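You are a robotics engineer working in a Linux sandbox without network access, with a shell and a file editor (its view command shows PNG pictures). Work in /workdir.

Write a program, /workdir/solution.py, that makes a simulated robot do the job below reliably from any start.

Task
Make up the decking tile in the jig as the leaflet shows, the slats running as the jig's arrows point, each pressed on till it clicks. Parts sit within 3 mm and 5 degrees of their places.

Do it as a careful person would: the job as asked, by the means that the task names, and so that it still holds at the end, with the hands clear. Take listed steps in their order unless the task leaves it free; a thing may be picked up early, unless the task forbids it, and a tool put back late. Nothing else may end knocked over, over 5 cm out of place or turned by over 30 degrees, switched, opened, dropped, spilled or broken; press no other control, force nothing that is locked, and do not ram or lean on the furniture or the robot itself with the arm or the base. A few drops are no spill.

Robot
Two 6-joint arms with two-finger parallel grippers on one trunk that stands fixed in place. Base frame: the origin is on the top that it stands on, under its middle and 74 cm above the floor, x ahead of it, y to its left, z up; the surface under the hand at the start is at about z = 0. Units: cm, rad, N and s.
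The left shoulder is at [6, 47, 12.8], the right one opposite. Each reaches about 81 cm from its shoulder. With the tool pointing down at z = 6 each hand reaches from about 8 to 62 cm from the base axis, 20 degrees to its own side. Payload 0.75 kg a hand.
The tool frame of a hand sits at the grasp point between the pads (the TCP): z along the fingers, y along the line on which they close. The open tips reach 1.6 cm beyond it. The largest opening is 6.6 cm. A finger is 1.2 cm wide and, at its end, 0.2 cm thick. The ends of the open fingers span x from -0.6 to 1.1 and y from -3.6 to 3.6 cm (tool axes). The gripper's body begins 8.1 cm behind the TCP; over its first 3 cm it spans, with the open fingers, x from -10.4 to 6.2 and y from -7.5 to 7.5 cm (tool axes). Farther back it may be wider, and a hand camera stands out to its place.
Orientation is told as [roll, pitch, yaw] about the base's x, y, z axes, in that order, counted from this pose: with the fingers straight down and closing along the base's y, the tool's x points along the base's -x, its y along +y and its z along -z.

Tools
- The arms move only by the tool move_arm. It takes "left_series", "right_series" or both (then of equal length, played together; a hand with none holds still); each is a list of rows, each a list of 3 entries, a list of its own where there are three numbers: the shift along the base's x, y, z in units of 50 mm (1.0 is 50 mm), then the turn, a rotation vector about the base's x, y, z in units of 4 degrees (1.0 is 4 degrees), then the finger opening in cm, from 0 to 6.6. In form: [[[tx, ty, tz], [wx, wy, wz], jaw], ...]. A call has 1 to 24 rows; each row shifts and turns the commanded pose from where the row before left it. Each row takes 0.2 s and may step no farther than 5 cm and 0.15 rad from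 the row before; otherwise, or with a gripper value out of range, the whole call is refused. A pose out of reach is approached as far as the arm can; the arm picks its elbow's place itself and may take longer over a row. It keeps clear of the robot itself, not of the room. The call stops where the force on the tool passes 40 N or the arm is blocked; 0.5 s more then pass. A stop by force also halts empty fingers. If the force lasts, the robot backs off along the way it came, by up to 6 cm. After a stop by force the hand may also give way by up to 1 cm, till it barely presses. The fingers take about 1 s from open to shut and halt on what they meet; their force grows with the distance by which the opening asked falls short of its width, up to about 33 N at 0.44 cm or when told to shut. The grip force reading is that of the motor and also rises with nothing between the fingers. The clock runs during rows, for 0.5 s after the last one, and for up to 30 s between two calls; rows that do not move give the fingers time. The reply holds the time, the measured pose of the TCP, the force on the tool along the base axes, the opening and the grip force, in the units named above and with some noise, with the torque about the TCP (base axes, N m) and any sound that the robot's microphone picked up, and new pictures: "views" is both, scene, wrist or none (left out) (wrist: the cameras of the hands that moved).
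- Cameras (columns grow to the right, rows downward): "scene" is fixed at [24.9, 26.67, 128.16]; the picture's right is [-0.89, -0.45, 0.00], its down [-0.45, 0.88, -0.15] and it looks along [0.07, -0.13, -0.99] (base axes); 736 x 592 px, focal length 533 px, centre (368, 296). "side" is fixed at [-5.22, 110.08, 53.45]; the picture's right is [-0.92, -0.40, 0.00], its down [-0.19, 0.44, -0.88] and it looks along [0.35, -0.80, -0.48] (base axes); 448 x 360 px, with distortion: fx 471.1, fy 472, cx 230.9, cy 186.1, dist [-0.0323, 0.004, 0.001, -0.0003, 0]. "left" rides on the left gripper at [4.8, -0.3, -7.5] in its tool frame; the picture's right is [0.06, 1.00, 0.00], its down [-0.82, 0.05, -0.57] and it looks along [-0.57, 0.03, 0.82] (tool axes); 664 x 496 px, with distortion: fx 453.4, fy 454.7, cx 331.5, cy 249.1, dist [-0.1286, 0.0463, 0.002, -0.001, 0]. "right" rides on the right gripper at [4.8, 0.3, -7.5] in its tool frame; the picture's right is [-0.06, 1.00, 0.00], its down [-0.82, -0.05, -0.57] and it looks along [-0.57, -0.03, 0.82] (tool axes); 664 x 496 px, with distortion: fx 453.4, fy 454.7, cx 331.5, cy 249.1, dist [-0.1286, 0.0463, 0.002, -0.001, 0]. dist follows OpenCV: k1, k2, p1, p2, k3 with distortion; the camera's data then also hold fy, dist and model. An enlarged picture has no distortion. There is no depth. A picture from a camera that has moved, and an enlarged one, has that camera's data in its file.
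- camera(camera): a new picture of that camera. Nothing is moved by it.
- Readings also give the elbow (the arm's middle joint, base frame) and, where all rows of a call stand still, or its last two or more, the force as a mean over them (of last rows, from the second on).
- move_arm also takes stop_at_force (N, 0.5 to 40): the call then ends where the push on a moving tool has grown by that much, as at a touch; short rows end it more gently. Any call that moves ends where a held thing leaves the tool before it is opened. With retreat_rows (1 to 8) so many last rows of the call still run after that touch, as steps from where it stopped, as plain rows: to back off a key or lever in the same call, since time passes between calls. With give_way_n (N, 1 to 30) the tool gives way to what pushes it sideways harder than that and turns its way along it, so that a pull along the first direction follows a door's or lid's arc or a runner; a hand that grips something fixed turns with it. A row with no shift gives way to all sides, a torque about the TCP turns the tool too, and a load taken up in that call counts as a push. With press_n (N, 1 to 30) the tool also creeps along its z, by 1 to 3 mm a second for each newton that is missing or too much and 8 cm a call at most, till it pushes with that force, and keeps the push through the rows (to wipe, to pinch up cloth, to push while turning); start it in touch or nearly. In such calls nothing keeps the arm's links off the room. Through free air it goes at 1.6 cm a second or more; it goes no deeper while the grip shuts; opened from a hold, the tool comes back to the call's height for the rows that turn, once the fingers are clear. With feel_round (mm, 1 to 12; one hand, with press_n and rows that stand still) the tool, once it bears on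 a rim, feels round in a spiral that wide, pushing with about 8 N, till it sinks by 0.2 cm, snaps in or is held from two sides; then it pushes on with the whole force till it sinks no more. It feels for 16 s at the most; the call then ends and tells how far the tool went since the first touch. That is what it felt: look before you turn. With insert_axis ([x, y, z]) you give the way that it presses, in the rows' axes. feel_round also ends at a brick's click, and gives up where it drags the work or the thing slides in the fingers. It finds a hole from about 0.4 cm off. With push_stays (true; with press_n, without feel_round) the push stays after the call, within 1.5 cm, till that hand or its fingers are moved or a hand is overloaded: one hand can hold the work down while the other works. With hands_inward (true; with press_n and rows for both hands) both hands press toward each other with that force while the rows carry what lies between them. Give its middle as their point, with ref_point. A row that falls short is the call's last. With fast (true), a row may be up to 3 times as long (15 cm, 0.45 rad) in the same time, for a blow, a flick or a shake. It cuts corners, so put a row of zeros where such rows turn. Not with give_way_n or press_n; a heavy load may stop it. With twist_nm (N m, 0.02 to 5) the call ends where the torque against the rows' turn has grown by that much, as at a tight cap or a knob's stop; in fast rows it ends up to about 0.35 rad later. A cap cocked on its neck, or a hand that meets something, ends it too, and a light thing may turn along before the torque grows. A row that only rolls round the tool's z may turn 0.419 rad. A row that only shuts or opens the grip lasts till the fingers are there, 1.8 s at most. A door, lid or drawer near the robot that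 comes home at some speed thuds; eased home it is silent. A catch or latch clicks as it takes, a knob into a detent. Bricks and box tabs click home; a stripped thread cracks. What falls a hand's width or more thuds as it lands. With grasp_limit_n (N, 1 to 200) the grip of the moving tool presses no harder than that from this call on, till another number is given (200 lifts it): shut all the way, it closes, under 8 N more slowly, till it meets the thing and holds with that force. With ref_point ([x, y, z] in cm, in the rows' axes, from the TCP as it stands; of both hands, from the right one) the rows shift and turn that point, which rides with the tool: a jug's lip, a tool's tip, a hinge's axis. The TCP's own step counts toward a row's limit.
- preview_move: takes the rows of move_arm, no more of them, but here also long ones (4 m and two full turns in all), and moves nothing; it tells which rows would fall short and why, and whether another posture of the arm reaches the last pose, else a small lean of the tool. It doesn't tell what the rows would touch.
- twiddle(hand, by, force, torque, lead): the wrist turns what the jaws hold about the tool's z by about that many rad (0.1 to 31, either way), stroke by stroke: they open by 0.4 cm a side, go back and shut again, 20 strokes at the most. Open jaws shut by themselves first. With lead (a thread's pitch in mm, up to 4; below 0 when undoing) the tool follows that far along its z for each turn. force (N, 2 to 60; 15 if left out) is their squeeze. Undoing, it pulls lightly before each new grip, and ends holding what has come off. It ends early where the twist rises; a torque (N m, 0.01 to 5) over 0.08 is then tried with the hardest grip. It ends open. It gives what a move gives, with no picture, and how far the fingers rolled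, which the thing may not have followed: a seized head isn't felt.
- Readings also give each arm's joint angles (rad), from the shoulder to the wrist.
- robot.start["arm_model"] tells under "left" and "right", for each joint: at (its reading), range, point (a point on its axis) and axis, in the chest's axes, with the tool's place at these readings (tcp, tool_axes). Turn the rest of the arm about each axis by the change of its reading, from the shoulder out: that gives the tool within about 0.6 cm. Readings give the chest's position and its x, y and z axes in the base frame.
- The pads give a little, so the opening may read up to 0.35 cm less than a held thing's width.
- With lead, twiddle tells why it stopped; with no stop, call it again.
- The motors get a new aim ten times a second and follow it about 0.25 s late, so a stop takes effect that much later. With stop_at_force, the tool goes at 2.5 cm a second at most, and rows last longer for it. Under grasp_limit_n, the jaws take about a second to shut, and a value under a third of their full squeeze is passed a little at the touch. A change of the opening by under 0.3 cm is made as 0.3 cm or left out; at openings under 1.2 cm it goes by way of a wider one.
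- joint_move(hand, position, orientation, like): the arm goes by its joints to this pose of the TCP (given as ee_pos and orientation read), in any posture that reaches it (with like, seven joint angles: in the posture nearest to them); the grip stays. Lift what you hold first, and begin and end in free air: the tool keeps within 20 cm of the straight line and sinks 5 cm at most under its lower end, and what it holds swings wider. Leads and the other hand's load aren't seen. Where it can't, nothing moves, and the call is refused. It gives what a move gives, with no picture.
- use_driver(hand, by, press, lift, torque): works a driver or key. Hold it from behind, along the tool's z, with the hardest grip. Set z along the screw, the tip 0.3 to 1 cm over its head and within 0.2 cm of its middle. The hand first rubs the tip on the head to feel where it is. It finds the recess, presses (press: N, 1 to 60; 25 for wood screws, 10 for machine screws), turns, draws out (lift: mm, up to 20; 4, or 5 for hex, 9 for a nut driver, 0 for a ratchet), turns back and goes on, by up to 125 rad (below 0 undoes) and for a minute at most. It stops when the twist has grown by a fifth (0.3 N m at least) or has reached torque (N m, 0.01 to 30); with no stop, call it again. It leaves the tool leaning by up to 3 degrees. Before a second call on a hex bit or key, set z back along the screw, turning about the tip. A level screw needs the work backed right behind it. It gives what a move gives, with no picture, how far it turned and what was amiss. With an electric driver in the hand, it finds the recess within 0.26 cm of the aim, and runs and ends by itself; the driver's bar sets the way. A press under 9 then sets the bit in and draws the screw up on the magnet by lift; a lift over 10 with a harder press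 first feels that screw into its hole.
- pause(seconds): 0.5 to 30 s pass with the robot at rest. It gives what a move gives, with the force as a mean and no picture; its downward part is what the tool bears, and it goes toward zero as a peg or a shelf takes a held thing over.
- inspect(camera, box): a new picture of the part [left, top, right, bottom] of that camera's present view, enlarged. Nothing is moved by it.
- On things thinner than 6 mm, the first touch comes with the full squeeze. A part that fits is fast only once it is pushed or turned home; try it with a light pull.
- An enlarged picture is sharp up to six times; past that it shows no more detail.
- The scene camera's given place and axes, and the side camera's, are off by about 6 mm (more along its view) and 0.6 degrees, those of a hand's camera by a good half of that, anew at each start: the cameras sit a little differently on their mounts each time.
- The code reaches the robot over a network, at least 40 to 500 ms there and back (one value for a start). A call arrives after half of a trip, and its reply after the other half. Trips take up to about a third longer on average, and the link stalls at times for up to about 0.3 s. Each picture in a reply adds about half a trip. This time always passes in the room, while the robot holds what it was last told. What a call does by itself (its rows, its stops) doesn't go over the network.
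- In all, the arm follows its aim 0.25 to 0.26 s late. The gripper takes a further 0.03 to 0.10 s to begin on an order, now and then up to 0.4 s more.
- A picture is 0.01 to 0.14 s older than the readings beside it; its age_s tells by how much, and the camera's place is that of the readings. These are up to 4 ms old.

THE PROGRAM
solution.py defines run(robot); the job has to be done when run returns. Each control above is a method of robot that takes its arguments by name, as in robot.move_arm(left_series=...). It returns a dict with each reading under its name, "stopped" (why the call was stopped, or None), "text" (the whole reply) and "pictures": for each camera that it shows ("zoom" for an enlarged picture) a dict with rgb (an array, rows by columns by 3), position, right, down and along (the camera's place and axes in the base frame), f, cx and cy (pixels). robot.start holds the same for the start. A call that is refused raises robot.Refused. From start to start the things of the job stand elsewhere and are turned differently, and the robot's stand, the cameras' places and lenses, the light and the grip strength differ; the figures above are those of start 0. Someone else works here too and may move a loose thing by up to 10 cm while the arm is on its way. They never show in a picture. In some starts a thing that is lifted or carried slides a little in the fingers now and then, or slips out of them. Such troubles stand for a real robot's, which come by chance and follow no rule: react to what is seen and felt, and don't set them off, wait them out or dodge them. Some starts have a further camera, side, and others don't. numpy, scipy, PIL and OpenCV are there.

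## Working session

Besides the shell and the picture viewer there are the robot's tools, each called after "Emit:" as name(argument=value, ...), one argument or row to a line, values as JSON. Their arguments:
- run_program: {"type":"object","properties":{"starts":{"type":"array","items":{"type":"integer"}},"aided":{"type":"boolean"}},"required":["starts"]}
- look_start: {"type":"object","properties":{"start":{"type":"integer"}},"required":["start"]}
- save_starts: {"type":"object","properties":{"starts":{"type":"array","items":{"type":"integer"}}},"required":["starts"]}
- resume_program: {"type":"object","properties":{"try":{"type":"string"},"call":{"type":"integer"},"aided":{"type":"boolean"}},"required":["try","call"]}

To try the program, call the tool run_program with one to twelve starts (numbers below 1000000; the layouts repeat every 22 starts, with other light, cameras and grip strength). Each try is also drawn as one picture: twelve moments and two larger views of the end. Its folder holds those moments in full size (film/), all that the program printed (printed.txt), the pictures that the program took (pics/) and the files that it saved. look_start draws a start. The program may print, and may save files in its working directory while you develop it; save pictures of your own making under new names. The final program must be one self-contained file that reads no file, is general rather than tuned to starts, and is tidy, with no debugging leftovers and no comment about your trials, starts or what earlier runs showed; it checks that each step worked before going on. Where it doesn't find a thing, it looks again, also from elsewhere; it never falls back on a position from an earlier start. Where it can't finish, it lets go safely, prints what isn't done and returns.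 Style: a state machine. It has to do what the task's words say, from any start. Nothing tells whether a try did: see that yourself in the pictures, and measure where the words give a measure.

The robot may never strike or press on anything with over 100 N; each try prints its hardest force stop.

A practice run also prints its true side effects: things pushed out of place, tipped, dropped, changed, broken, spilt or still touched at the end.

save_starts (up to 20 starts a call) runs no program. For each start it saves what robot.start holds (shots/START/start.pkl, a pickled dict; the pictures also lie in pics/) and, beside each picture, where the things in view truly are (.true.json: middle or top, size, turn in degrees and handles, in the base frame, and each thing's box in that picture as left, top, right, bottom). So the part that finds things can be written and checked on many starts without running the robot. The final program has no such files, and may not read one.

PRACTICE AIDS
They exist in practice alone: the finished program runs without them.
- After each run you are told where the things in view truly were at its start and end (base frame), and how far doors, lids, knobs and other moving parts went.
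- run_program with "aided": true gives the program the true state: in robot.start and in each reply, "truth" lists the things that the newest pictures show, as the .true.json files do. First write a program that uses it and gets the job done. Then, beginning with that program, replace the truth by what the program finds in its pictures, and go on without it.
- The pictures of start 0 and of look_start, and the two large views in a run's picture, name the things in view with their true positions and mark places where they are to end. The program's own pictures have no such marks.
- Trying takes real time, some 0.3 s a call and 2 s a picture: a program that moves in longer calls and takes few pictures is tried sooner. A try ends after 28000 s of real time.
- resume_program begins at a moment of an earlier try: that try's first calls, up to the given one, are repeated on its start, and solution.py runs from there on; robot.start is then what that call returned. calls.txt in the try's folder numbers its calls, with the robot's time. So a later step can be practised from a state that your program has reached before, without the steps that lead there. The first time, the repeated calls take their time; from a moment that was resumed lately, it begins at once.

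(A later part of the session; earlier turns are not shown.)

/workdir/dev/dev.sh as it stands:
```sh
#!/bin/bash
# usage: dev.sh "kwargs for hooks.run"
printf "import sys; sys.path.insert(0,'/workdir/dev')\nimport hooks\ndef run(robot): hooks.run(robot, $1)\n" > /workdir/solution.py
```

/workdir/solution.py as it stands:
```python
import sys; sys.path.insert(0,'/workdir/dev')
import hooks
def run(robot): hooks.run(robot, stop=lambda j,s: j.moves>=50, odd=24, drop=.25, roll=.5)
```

Emit:
run_program(
  starts=[137,159,46,51,54,57,61,85],
)

```text
start 137: the program ran to its end; ended at 1660 s after 635 calls; force stops 0; side effects: none; picture: runs/034_start137/film.png
truly, at the start (base frame, cm): corner joiner middle [54.1, 39.8, 0.9], turned -62.0 degrees; tile mat middle [32.2, 50.8, 1.1], turned 10.0 degrees; tile mat middle [23.2, 30.9, 1.1], turned -71.0 degrees; tile mat middle [41.2, 31.6, 1.1], turned -83.0 degrees; tile mat middle [55.0, 52.0, 1.1], turned 101.0 degrees; dark slat middle [18.3, 4.9, 0.9], turned -56.0 degrees; pale slat middle [31.6, -22.4, 0.9], turned -96.0 degrees; dark slat middle [13.3, -25.3, 0.9], turned -100.0 degrees; dark slat middle [56.5, -13.7, 0.9], turned -97.0 degrees; pale slat middle [50.4, -15.2, 0.9], turned -87.0 degrees; dark slat middle [23.6, -25.6, 0.9], turned -69.0 degrees; dark slat middle [22.4, -36.6, 0.9], turned 171.0 degrees; pale slat middle [55.5, 1.4, 0.9], turned 90.0 degrees; dark slat middle [40.6, -18.6, 0.9], turned -103.0 degrees; dark slat middle [60.7, -36.5, 0.9], turned 151.0 degrees; pale slat middle [41.8, -33.6, 0.9], turned 102.0 degrees
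truly, at the end (base frame, cm): corner joiner middle [37.5, 10.0, 1.8], turned -91.0 degrees; tile mat middle [43.8, 16.3, 2.5], turned 0.0 degrees; tile mat middle [43.6, 3.6, 2.5], turned 90.0 degrees; tile mat middle [31.2, 3.7, 2.5], turned 0.0 degrees; tile mat middle [31.3, 16.2, 2.5], turned 91.0 degrees; dark slat middle [27.2, 16.1, 3.8], turned -89.0 degrees; pale slat middle [43.8, 16.3, 3.8], turned 0.0 degrees; dark slat middle [31.2, -0.4, 3.8], turned 0.0 degrees; dark slat middle [35.4, 16.2, 3.8], turned -89.0 degrees; pale slat middle [31.3, 16.2, 3.8], turned -89.0 degrees; dark slat middle [43.8, 20.4, 3.8], turned 0.0 degrees; dark slat middle [43.8, 12.2, 3.8], turned 0.0 degrees; pale slat middle [43.6, 3.6, 3.8], turned 90.0 degrees; dark slat middle [39.5, 3.6, 3.8], turned 90.0 degrees; dark slat middle [31.2, 7.8, 3.8], turned 0.0 degrees; pale slat middle [31.2, 3.7, 3.8], turned 180.0 degrees
!! APPROACH SURVEY 113
!! CARRY SURVEY 215
!! SET_DOWN SURVEY 244
!! CARRY SURVEY 380
!! CHECK PLAN 400
!! CARRY SURVEY 452
!! GRIP PLAN 465
!! GRIP PLAN 473
!! SET_DOWN SURVEY 486
!! SET_DOWN SURVEY 504
The tile is made up, and every slat has clicked.
moves 37 calls 635 real 2516

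start 159: the program ran to its end; ended at 1395 s after 589 calls; force stops 0; side effects: none; picture: runs/034_start159/film.png
truly, at the start (base frame, cm): corner joiner middle [54.1, 39.8, 0.9], turned -62.0 degrees; tile mat middle [32.2, 50.8, 1.1], turned 10.0 degrees; tile mat middle [23.2, 30.9, 1.1], turned -71.0 degrees; tile mat middle [41.2, 31.6, 1.1], turned -83.0 degrees; tile mat middle [55.0, 52.0, 1.1], turned 101.0 degrees; dark slat middle [18.3, 4.9, 0.9], turned -56.0 degrees; pale slat middle [31.6, -22.4, 0.9], turned -96.0 degrees; dark slat middle [13.3, -25.3, 0.9], turned -100.0 degrees; dark slat middle [56.5, -13.7, 0.9], turned -97.0 degrees; pale slat middle [50.4, -15.2, 0.9], turned -87.0 degrees; dark slat middle [23.6, -25.5, 0.9], turned -69.0 degrees; dark slat middle [22.5, -36.6, 0.9], turned 171.0 degrees; pale slat middle [55.5, 1.4, 0.9], turned 90.0 degrees; dark slat middle [40.6, -18.6, 0.9], turned -103.0 degrees; dark slat middle [60.7, -36.5, 0.9], turned 151.0 degrees; pale slat middle [41.9, -33.6, 0.9], turned 102.0 degrees
truly, at the end (base frame, cm): corner joiner middle [37.5, 10.0, 1.8], turned -91.0 degrees; tile mat middle [43.8, 16.3, 2.5], turned 0.0 degrees; tile mat middle [31.2, 3.7, 2.5], turned 0.0 degrees; tile mat middle [43.6, 3.6, 2.5], turned -90.0 degrees; tile mat middle [31.3, 16.3, 2.5], turned 89.0 degrees; dark slat middle [27.2, 16.3, 3.8], turned -90.0 degrees; pale slat middle [43.8, 16.3, 3.8], turned 0.0 degrees; dark slat middle [31.2, -0.4, 3.8], turned 0.0 degrees; dark slat middle [43.8, 20.4, 3.8], turned -180.0 degrees; pale slat middle [31.3, 16.3, 3.8], turned -90.0 degrees; dark slat middle [43.8, 12.2, 3.8], turned 0.0 degrees; dark slat middle [39.5,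 3.6, 3.8], turned 90.0 degrees; pale slat middle [43.6, 3.6, 3.8], turned 90.0 degrees; dark slat middle [31.2, 7.8, 3.8], turned 180.0 degrees; dark slat middle [35.4, 16.2, 3.8], turned -91.0 degrees; pale slat middle [31.2, 3.7, 3.8], turned 180.0 degrees
!! CARRY SURVEY 198
!! CARRY SURVEY 253
!! CARRY SURVEY 512
The tile is made up, and every slat has clicked.
moves 29 calls 589 real 2098

start 46: the program ran to its end; ended at 1341 s after 544 calls; force stops 0; side effects: none; picture: runs/034_start46/film.png
truly, at the start (base frame, cm): corner joiner middle [54.7, 29.7, 0.9], turned 150.0 degrees; tile mat middle [25.2, 43.9, 1.1], turned -38.0 degrees; tile mat middle [20.7, 21.3, 1.1], turned -62.0 degrees; tile mat middle [41.4, 22.2, 1.1], turned -101.0 degrees; tile mat middle [46.1, 44.8, 1.1], turned 13.0 degrees; dark slat middle [11.4, -13.0, 0.9], turned -26.0 degrees; pale slat middle [29.7, -39.5, 0.9], turned -89.0 degrees; dark slat middle [37.1, -41.8, 0.9], turned -90.0 degrees; dark slat middle [69.0, -30.7, 0.9], turned 177.0 degrees; pale slat middle [52.3, -20.8, 0.9], turned 86.0 degrees; dark slat middle [18.9, -35.0, 0.9], turned -120.0 degrees; dark slat middle [27.6, -21.8, 0.9], turned -84.0 degrees; pale slat middle [43.6, -26.3, 0.9], turned -68.0 degrees; dark slat middle [40.1, -54.5, 0.9], turned -4.0 degrees; dark slat middle [52.6, -37.2, 0.9], turned -5.0 degrees; pale slat middle [34.9, -22.5, 0.9], turned -80.0 degrees
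truly, at the end (base frame, cm): corner joiner middle [37.5, 0.0, 1.8], turned 179.0 degrees; tile mat middle [43.6, 6.3, 2.5], turned 0.0 degrees; tile mat middle [43.6, -6.3, 2.5], turned 90.0 degrees; tile mat middle [31.2, -6.1, 2.5], turned 180.0 degrees; tile mat middle [31.2, 6.3, 2.5], turned 90.0 degrees; dark slat middle [43.6, 10.4, 3.8], turned 180.0 degrees; pale slat middle [43.6, 6.3, 3.8], turned 0.0 degrees; dark slat middle [39.5, -6.3, 3.8], turned -90.0 degrees; dark slat middle [43.6, 2.2, 3.8], turned 180.0 degrees; pale slat middle [43.6, -6.3, 3.8], turned 90.0 degrees; dark slat middle [27.1, 6.3, 3.8], turned 90.0 degrees; dark slat middle [47.7, -6.4, 3.8], turned -90.0 degrees; pale slat middle [31.2, 6.3, 3.8], turned -90.0 degrees; dark slat middle [35.3, 6.3, 3.8], turned -90.0 degrees; dark slat middle [31.2, -10.2, 3.8], turned 0.0 degrees; pale slat middle [31.2, -6.1, 3.8], turned 0.0 degrees
!! CARRY SURVEY 63
!! CARRY SURVEY 279
!! APPROACH SURVEY 286
!! CARRY SURVEY 341
!! CARRY SURVEY 376
!! CARRY SURVEY 476
!! CARRY SURVEY 530
The tile is made up, and every slat has clicked.
moves 27 calls 544 real 2092

start 51: the program ran to its end; ended at 1213 s after 501 calls; force stops 0; side effects: none; picture: runs/034_start51/film.png
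truly, at the start (base frame, cm): corner joiner middle [61.2, 33.6, 0.9], turned 109.0 degrees; tile mat middle [26.4, 51.4, 1.1], turned -86.0 degrees; tile mat middle [15.3, 25.9, 1.1], turned -157.0 degrees; tile mat middle [36.5, 34.7, 1.1], turned -101.0 degrees; tile mat middle [50.0, 54.3, 1.1], turned 53.0 degrees; dark slat middle [20.0, -17.3, 0.9], turned 12.0 degrees; pale slat middle [29.5, -33.0, 0.9], turned -80.0 degrees; dark slat middle [36.2, -31.4, 0.9], turned -90.0 degrees; dark slat middle [54.6, -16.3, 0.9], turned -86.0 degrees; pale slat middle [48.9, -13.5, 0.9], turned -90.0 degrees; dark slat middle [14.2, -30.1, 0.9], turned -26.0 degrees; dark slat middle [13.2, 0.1, 0.9], turned -9.0 degrees; pale slat middle [41.8, -11.0, 0.9], turned -89.0 degrees; dark slat middle [42.2, -26.6, 0.9], turned -87.0 degrees; dark slat middle [66.8, -27.7, 0.9], turned 155.0 degrees; pale slat middle [35.5, -11.5, 0.9], turned 81.0 degrees
truly, at the end (base frame, cm): corner joiner middle [37.5, 10.0, 1.8], turned 89.0 degrees; tile mat middle [43.6, 3.6, 2.5], turned 90.0 degrees; tile mat middle [31.2, 3.7, 2.5], turned 180.0 degrees; tile mat middle [31.4, 16.2, 2.5], turned -90.0 degrees; tile mat middle [43.8, 16.3, 2.5], turned 0.0 degrees; dark slat middle [43.8, 12.2, 3.8], turned -180.0 degrees; pale slat middle [43.8, 16.3, 3.8], turned 0.0 degrees; dark slat middle [31.2, -0.4, 3.8], turned 0.0 degrees; dark slat middle [43.8, 20.4, 3.8], turned -179.0 degrees; pale slat middle [31.2, 3.7, 3.8], turned 0.0 degrees; dark slat middle [39.5, 3.6, 3.8], turned -90.0 degrees; dark slat middle [31.2, 7.8, 3.8], turned 0.0 degrees; pale slat middle [31.4, 16.2, 3.8], turned -90.0 degrees; dark slat middle [35.5, 16.2, 3.8], turned -90.0 degrees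; dark slat middle [47.7, 3.6, 3.8], turned -90.0 degrees; pale slat middle [43.6, 3.6, 3.8], turned 90.0 degrees
!! CARRY SURVEY 74
!! CARRY SURVEY 149
!! CARRY SURVEY 184
!! APPROACH SURVEY 224
!! CARRY SURVEY 342
The tile is made up, and every slat has clicked.
moves 26 calls 501 real 1834

start 54: the program ran to its end; ended at 1226 s after 506 calls; force stops 1, the hardest at 40 N; side effects: none; picture: runs/034_start54/film.png
truly, at the start (base frame, cm): corner joiner middle [61.3, 35.1, 0.9], turned -80.0 degrees; tile mat middle [23.9, 46.5, 1.1], turned -98.0 degrees; tile mat middle [12.6, 27.6, 1.1], turned -152.0 degrees; tile mat middle [42.2, 34.6, 1.1], turned -101.0 degrees; tile mat middle [42.7, 55.6, 1.1], turned 166.0 degrees; dark slat middle [14.6, 9.7, 0.9], turned 127.0 degrees; pale slat middle [29.8, -32.8, 0.9], turned -87.0 degrees; dark slat middle [36.4, -29.3, 0.9], turned -90.0 degrees; dark slat middle [54.9, -13.6, 0.9], turned -94.0 degrees; pale slat middle [48.3, -10.9, 0.9], turned -85.0 degrees; dark slat middle [8.8, -26.7, 0.9], turned -57.0 degrees; dark slat middle [24.9, -15.8, 0.9], turned -34.0 degrees; pale slat middle [42.0, -11.0, 0.9], turned -86.0 degrees; dark slat middle [42.7, -24.7, 0.9], turned -86.0 degrees; dark slat middle [60.6, -27.9, 0.9], turned 179.0 degrees; pale slat middle [34.9, -13.2, 0.9], turned -85.0 degrees
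truly, at the end (base frame, cm): corner joiner middle [37.4, 10.0, 1.8], turned -90.0 degrees; tile mat middle [43.6, 3.9, 2.5], turned 90.0 degrees; tile mat middle [31.1, 3.7, 2.5], turned 180.0 degrees; tile mat middle [31.3, 16.3, 2.5], turned -90.0 degrees; tile mat middle [43.8, 16.3, 2.5], turned 180.0 degrees; dark slat middle [27.2, 16.3, 3.8], turned 89.0 degrees; pale slat middle [43.8, 16.3, 3.8], turned 180.0 degrees; dark slat middle [39.5, 3.9, 3.8], turned 90.0 degrees; dark slat middle [43.8, 20.4, 3.8], turned 0.0 degrees; pale slat middle [31.3, 16.3, 3.8], turned -91.0 degrees; dark slat middle [47.7, 3.9, 3.8], turned -90.0 degrees; dark slat middle [31.1, -0.4, 3.8], turned 0.0 degrees; pale slat middle [43.6, 3.9, 3.8], turned -90.0 degrees; dark slat middle [31.2, 7.8, 3.8], turned 0.0 degrees; dark slat middle [43.8, 12.2, 3.8], turned -1.0 degrees; pale slat middle [31.1, 3.7, 3.8], turned 0.0 degrees
!! APPROACH SURVEY 158
!! CARRY SURVEY 377
The tile is made up, and every slat has clicked.
moves 27 calls 506 real 1868

start 57: the program ran to its end; ended at 1324 s after 574 calls; force stops 0; side effects: none; picture: runs/034_start57/film.png
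truly, at the start (base frame, cm): corner joiner middle [56.0, 36.5, 0.9], turned 30.0 degrees; tile mat middle [24.2, 58.8, 1.1], turned 129.0 degrees; tile mat middle [22.5, 30.1, 1.1], turned 105.0 degrees; tile mat middle [42.8, 33.0, 1.1], turned -178.0 degrees; tile mat middle [57.4, 52.1, 1.1], turned 85.0 degrees; dark slat middle [13.7, -12.5, 0.9], turned 161.0 degrees; pale slat middle [29.0, -35.3, 0.9], turned 105.0 degrees; dark slat middle [36.5, -29.6, 0.9], turned -83.0 degrees; dark slat middle [55.5, -13.5, 0.9], turned -92.0 degrees; pale slat middle [63.3, -24.7, 0.9], turned 72.0 degrees; dark slat middle [13.1, -27.0, 0.9], turned 95.0 degrees; dark slat middle [30.8, -13.4, 0.9], turned -95.0 degrees; pale slat middle [41.2, -12.2, 0.9], turned -31.0 degrees; dark slat middle [42.5, -28.1, 0.9], turned 89.0 degrees; dark slat middle [54.5, -28.8, 0.9], turned -90.0 degrees; pale slat middle [14.2, 6.4, 0.9], turned -58.0 degrees
truly, at the end (base frame, cm): corner joiner middle [37.5, 10.0, 1.8], turned -1.0 degrees; tile mat middle [31.1, 3.6, 2.5], turned 180.0 degrees; tile mat middle [43.6, 3.6, 2.5], turned 90.0 degrees; tile mat middle [43.8, 16.3, 2.5], turned -180.0 degrees; tile mat middle [31.3, 16.1, 2.5], turned 90.0 degrees; dark slat middle [43.8, 20.4, 3.8], turned -180.0 degrees; pale slat middle [43.8, 16.3, 3.8], turned -180.0 degrees; dark slat middle [43.8, 12.2, 3.8], turned 0.0 degrees; dark slat middle [47.7, 3.6, 3.8], turned -90.0 degrees; pale slat middle [43.6, 3.6, 3.8], turned 90.0 degrees; dark slat middle [27.2, 16.1, 3.8], turned 90.0 degrees; dark slat middle [31.2, 7.7, 3.8], turned 0.0 degrees; pale slat middle [31.1, 3.6, 3.8], turned 0.0 degrees; dark slat middle [31.1, -0.5, 3.8], turned 0.0 degrees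; dark slat middle [35.4, 16.1, 3.8], turned 90.0 degrees; pale slat middle [31.3, 16.1, 3.8], turned -90.0 degrees
!! CARRY SURVEY 94
!! CARRY SURVEY 206
!! CARRY SURVEY 282
!! CARRY SURVEY 376
!! CARRY SURVEY 421
!! CARRY SURVEY 475
!! CARRY SURVEY 526
The tile is made up, and every slat has clicked.
moves 29 calls 574 real 2041

start 61: the program ran to its end; ended at 1327 s after 494 calls; force stops 0; side effects: none; picture: runs/034_start61/film.png
truly, at the start (base frame, cm): corner joiner middle [53.6, 22.1, 0.9], turned 96.0 degrees; tile mat middle [29.3, 46.9, 1.1], turned -134.0 degrees; tile mat middle [25.5, 21.3, 1.1], turned 76.0 degrees; tile mat middle [41.8, 21.8, 1.1], turned -97.0 degrees; tile mat middle [63.3, 37.6, 1.1], turned -137.0 degrees; dark slat middle [23.6, -22.2, 0.9], turned -92.0 degrees; pale slat middle [16.7, -14.8, 0.9], turned 105.0 degrees; dark slat middle [33.1, -36.5, 0.9], turned 43.0 degrees; dark slat middle [62.8, -26.1, 0.9], turned -4.0 degrees; pale slat middle [50.2, -23.2, 0.9], turned 82.0 degrees; dark slat middle [13.8, -29.6, 0.9], turned -36.0 degrees; dark slat middle [29.4, -23.4, 0.9], turned -92.0 degrees; pale slat middle [66.8, -37.2, 0.9], turned 78.0 degrees; dark slat middle [42.8, -35.7, 0.9], turned -88.0 degrees; dark slat middle [57.5, -38.9, 0.9], turned -100.0 degrees; pale slat middle [42.2, -20.9, 0.9], turned -80.0 degrees
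truly, at the end (base frame, cm): corner joiner middle [37.5, -0.1, 1.8], turned 90.0 degrees; tile mat middle [31.2, 6.1, 2.5], turned -90.0 degrees; tile mat middle [43.7, 6.0, 2.5], turned 0.0 degrees; tile mat middle [31.2, -6.3, 2.5], turned 0.0 degrees; tile mat middle [43.6, -6.4, 2.5], turned -90.0 degrees; dark slat middle [27.1, 6.1, 3.8], turned 90.0 degrees; pale slat middle [31.2, 6.1, 3.8], turned 90.0 degrees; dark slat middle [35.3, 6.1, 3.8], turned -90.0 degrees; dark slat middle [47.7, -6.4, 3.8], turned 90.0 degrees; pale slat middle [43.6, -6.4, 3.8], turned -90.0 degrees; dark slat middle [43.7, 10.1, 3.8], turned 0.0 degrees; dark slat middle [31.2, -2.2, 3.8], turned 180.0 degrees; pale slat middle [43.7, 6.0, 3.8], turned 0.0 degrees; dark slat middle [43.7, 1.9, 3.8], turned 180.0 degrees; dark slat middle [31.1, -10.4, 3.8], turned 180.0 degrees; pale slat middle [31.2, -6.3, 3.8], turned 0.0 degrees
!! APPROACH SURVEY 55
!! CARRY SURVEY 113
!! CARRY SURVEY 408
!! CARRY SURVEY 469
The tile is made up, and every slat has clicked.
moves 23 calls 494 real 1961

start 85: the program ran to its end; ended at 1490 s after 596 calls; force stops 0; side effects: none; picture: runs/034_start85/film.png
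truly, at the start (base frame, cm): corner joiner middle [51.7, 37.6, 0.9], turned 0.0 degrees; tile mat middle [23.0, 54.7, 1.1], turned -139.0 degrees; tile mat middle [-0.5, 25.9, 1.1], turned 53.0 degrees; tile mat middle [25.8, 35.5, 1.1], turned -86.0 degrees; tile mat middle [48.9, 50.4, 1.1], turned 8.0 degrees; dark slat middle [3.2, -11.8, 0.9], turned -2.0 degrees; pale slat middle [19.1, -33.3, 0.9], turned -98.0 degrees; dark slat middle [25.2, -28.1, 0.9], turned -92.0 degrees; dark slat middle [61.5, -28.0, 0.9], turned 90.0 degrees; pale slat middle [36.0, -12.5, 0.9], turned -106.0 degrees; dark slat middle [-2.2, -23.6, 0.9], turned -75.0 degrees; dark slat middle [16.2, -10.7, 0.9], turned -74.0 degrees; pale slat middle [49.6, -22.4, 0.9], turned -2.0 degrees; dark slat middle [32.4, -29.0, 0.9], turned -99.0 degrees; dark slat middle [53.5, -32.2, 0.9], turned -92.0 degrees; pale slat middle [29.0, -10.5, 0.9], turned -88.0 degrees
truly, at the end (base frame, cm): corner joiner middle [27.5, 10.0, 1.8], turned -1.0 degrees; tile mat middle [33.7, 3.6, 2.5], turned -90.0 degrees; tile mat middle [21.2, 3.6, 2.5], turned 180.0 degrees; tile mat middle [21.3, 16.3, 2.5], turned -90.0 degrees; tile mat middle [33.8, 16.1, 2.5], turned 0.0 degrees; dark slat middle [33.8, 12.0, 3.8], turned 180.0 degrees; pale slat middle [33.8, 16.1, 3.8], turned -180.0 degrees; dark slat middle [21.2, -0.5, 3.8], turned 180.0 degrees; dark slat middle [21.2, 7.7, 3.8], turned 180.0 degrees; pale slat middle [21.2, 3.6, 3.8], turned 0.0 degrees; dark slat middle [33.8, 20.2, 3.8], turned -180.0 degrees; dark slat middle [29.6, 3.6, 3.8], turned -90.0 degrees; pale slat middle [21.3, 16.3, 3.8], turned 90.0 degrees; dark slat middle [37.8, 3.6, 3.8], turned 90.0 degrees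; dark slat middle [17.2, 16.3, 3.8], turned -90.0 degrees; pale slat middle [33.7, 3.6, 3.8], turned 90.0 degrees
!! CARRY SURVEY 37
!! CARRY SURVEY 245
!! CARRY SURVEY 300
!! CARRY SURVEY 338
!! CARRY SURVEY 446
!! CARRY SURVEY 502
The tile is made up, and every slat has clicked.
moves 30 calls 596 real 2217
```

```bash
cd /workdir; cp -r src tmp/src_034
python -c "
from PIL import Image; import glob
print(Image.open('runs/034_start137/film.png').size, [Image.open(f).size for f in sorted(glob.glob('runs/034_start137/film/*'))[-1:]])"
```

```text
(1280, 1000) [(640, 400)]
```

View /workdir/runs/034_start137/film.png

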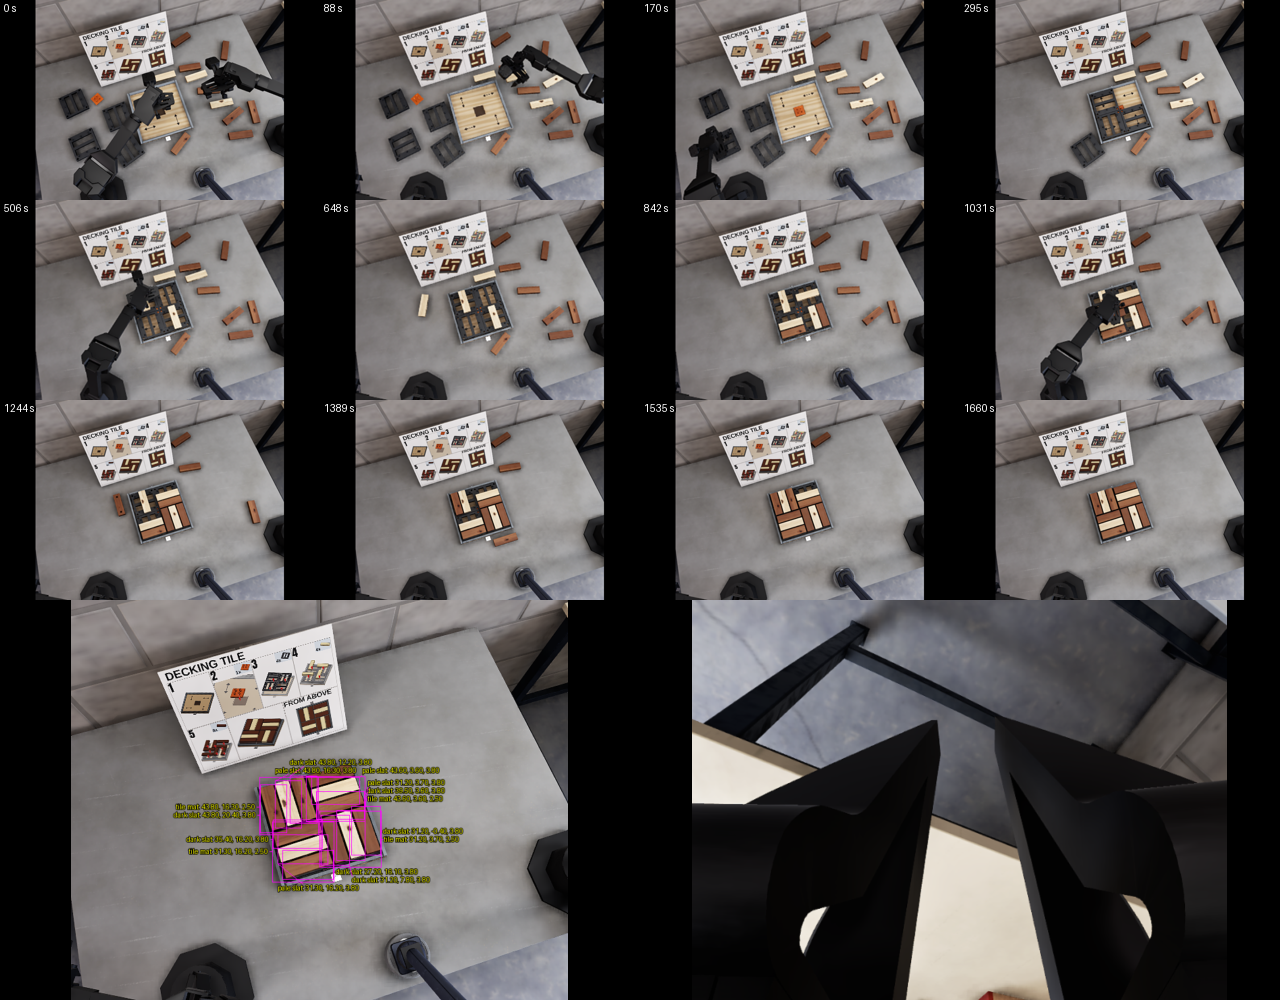

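```bash
cd /workdir; dev/dev.sh "stop=lambda j,s: j.moves>=55, odd=26, drop=.2, roll=.5"; df -h /workdir | tail -1; du -sh runs
```

```text
/dev/vda        252G   22G   60G  27% /
20G	runs
```

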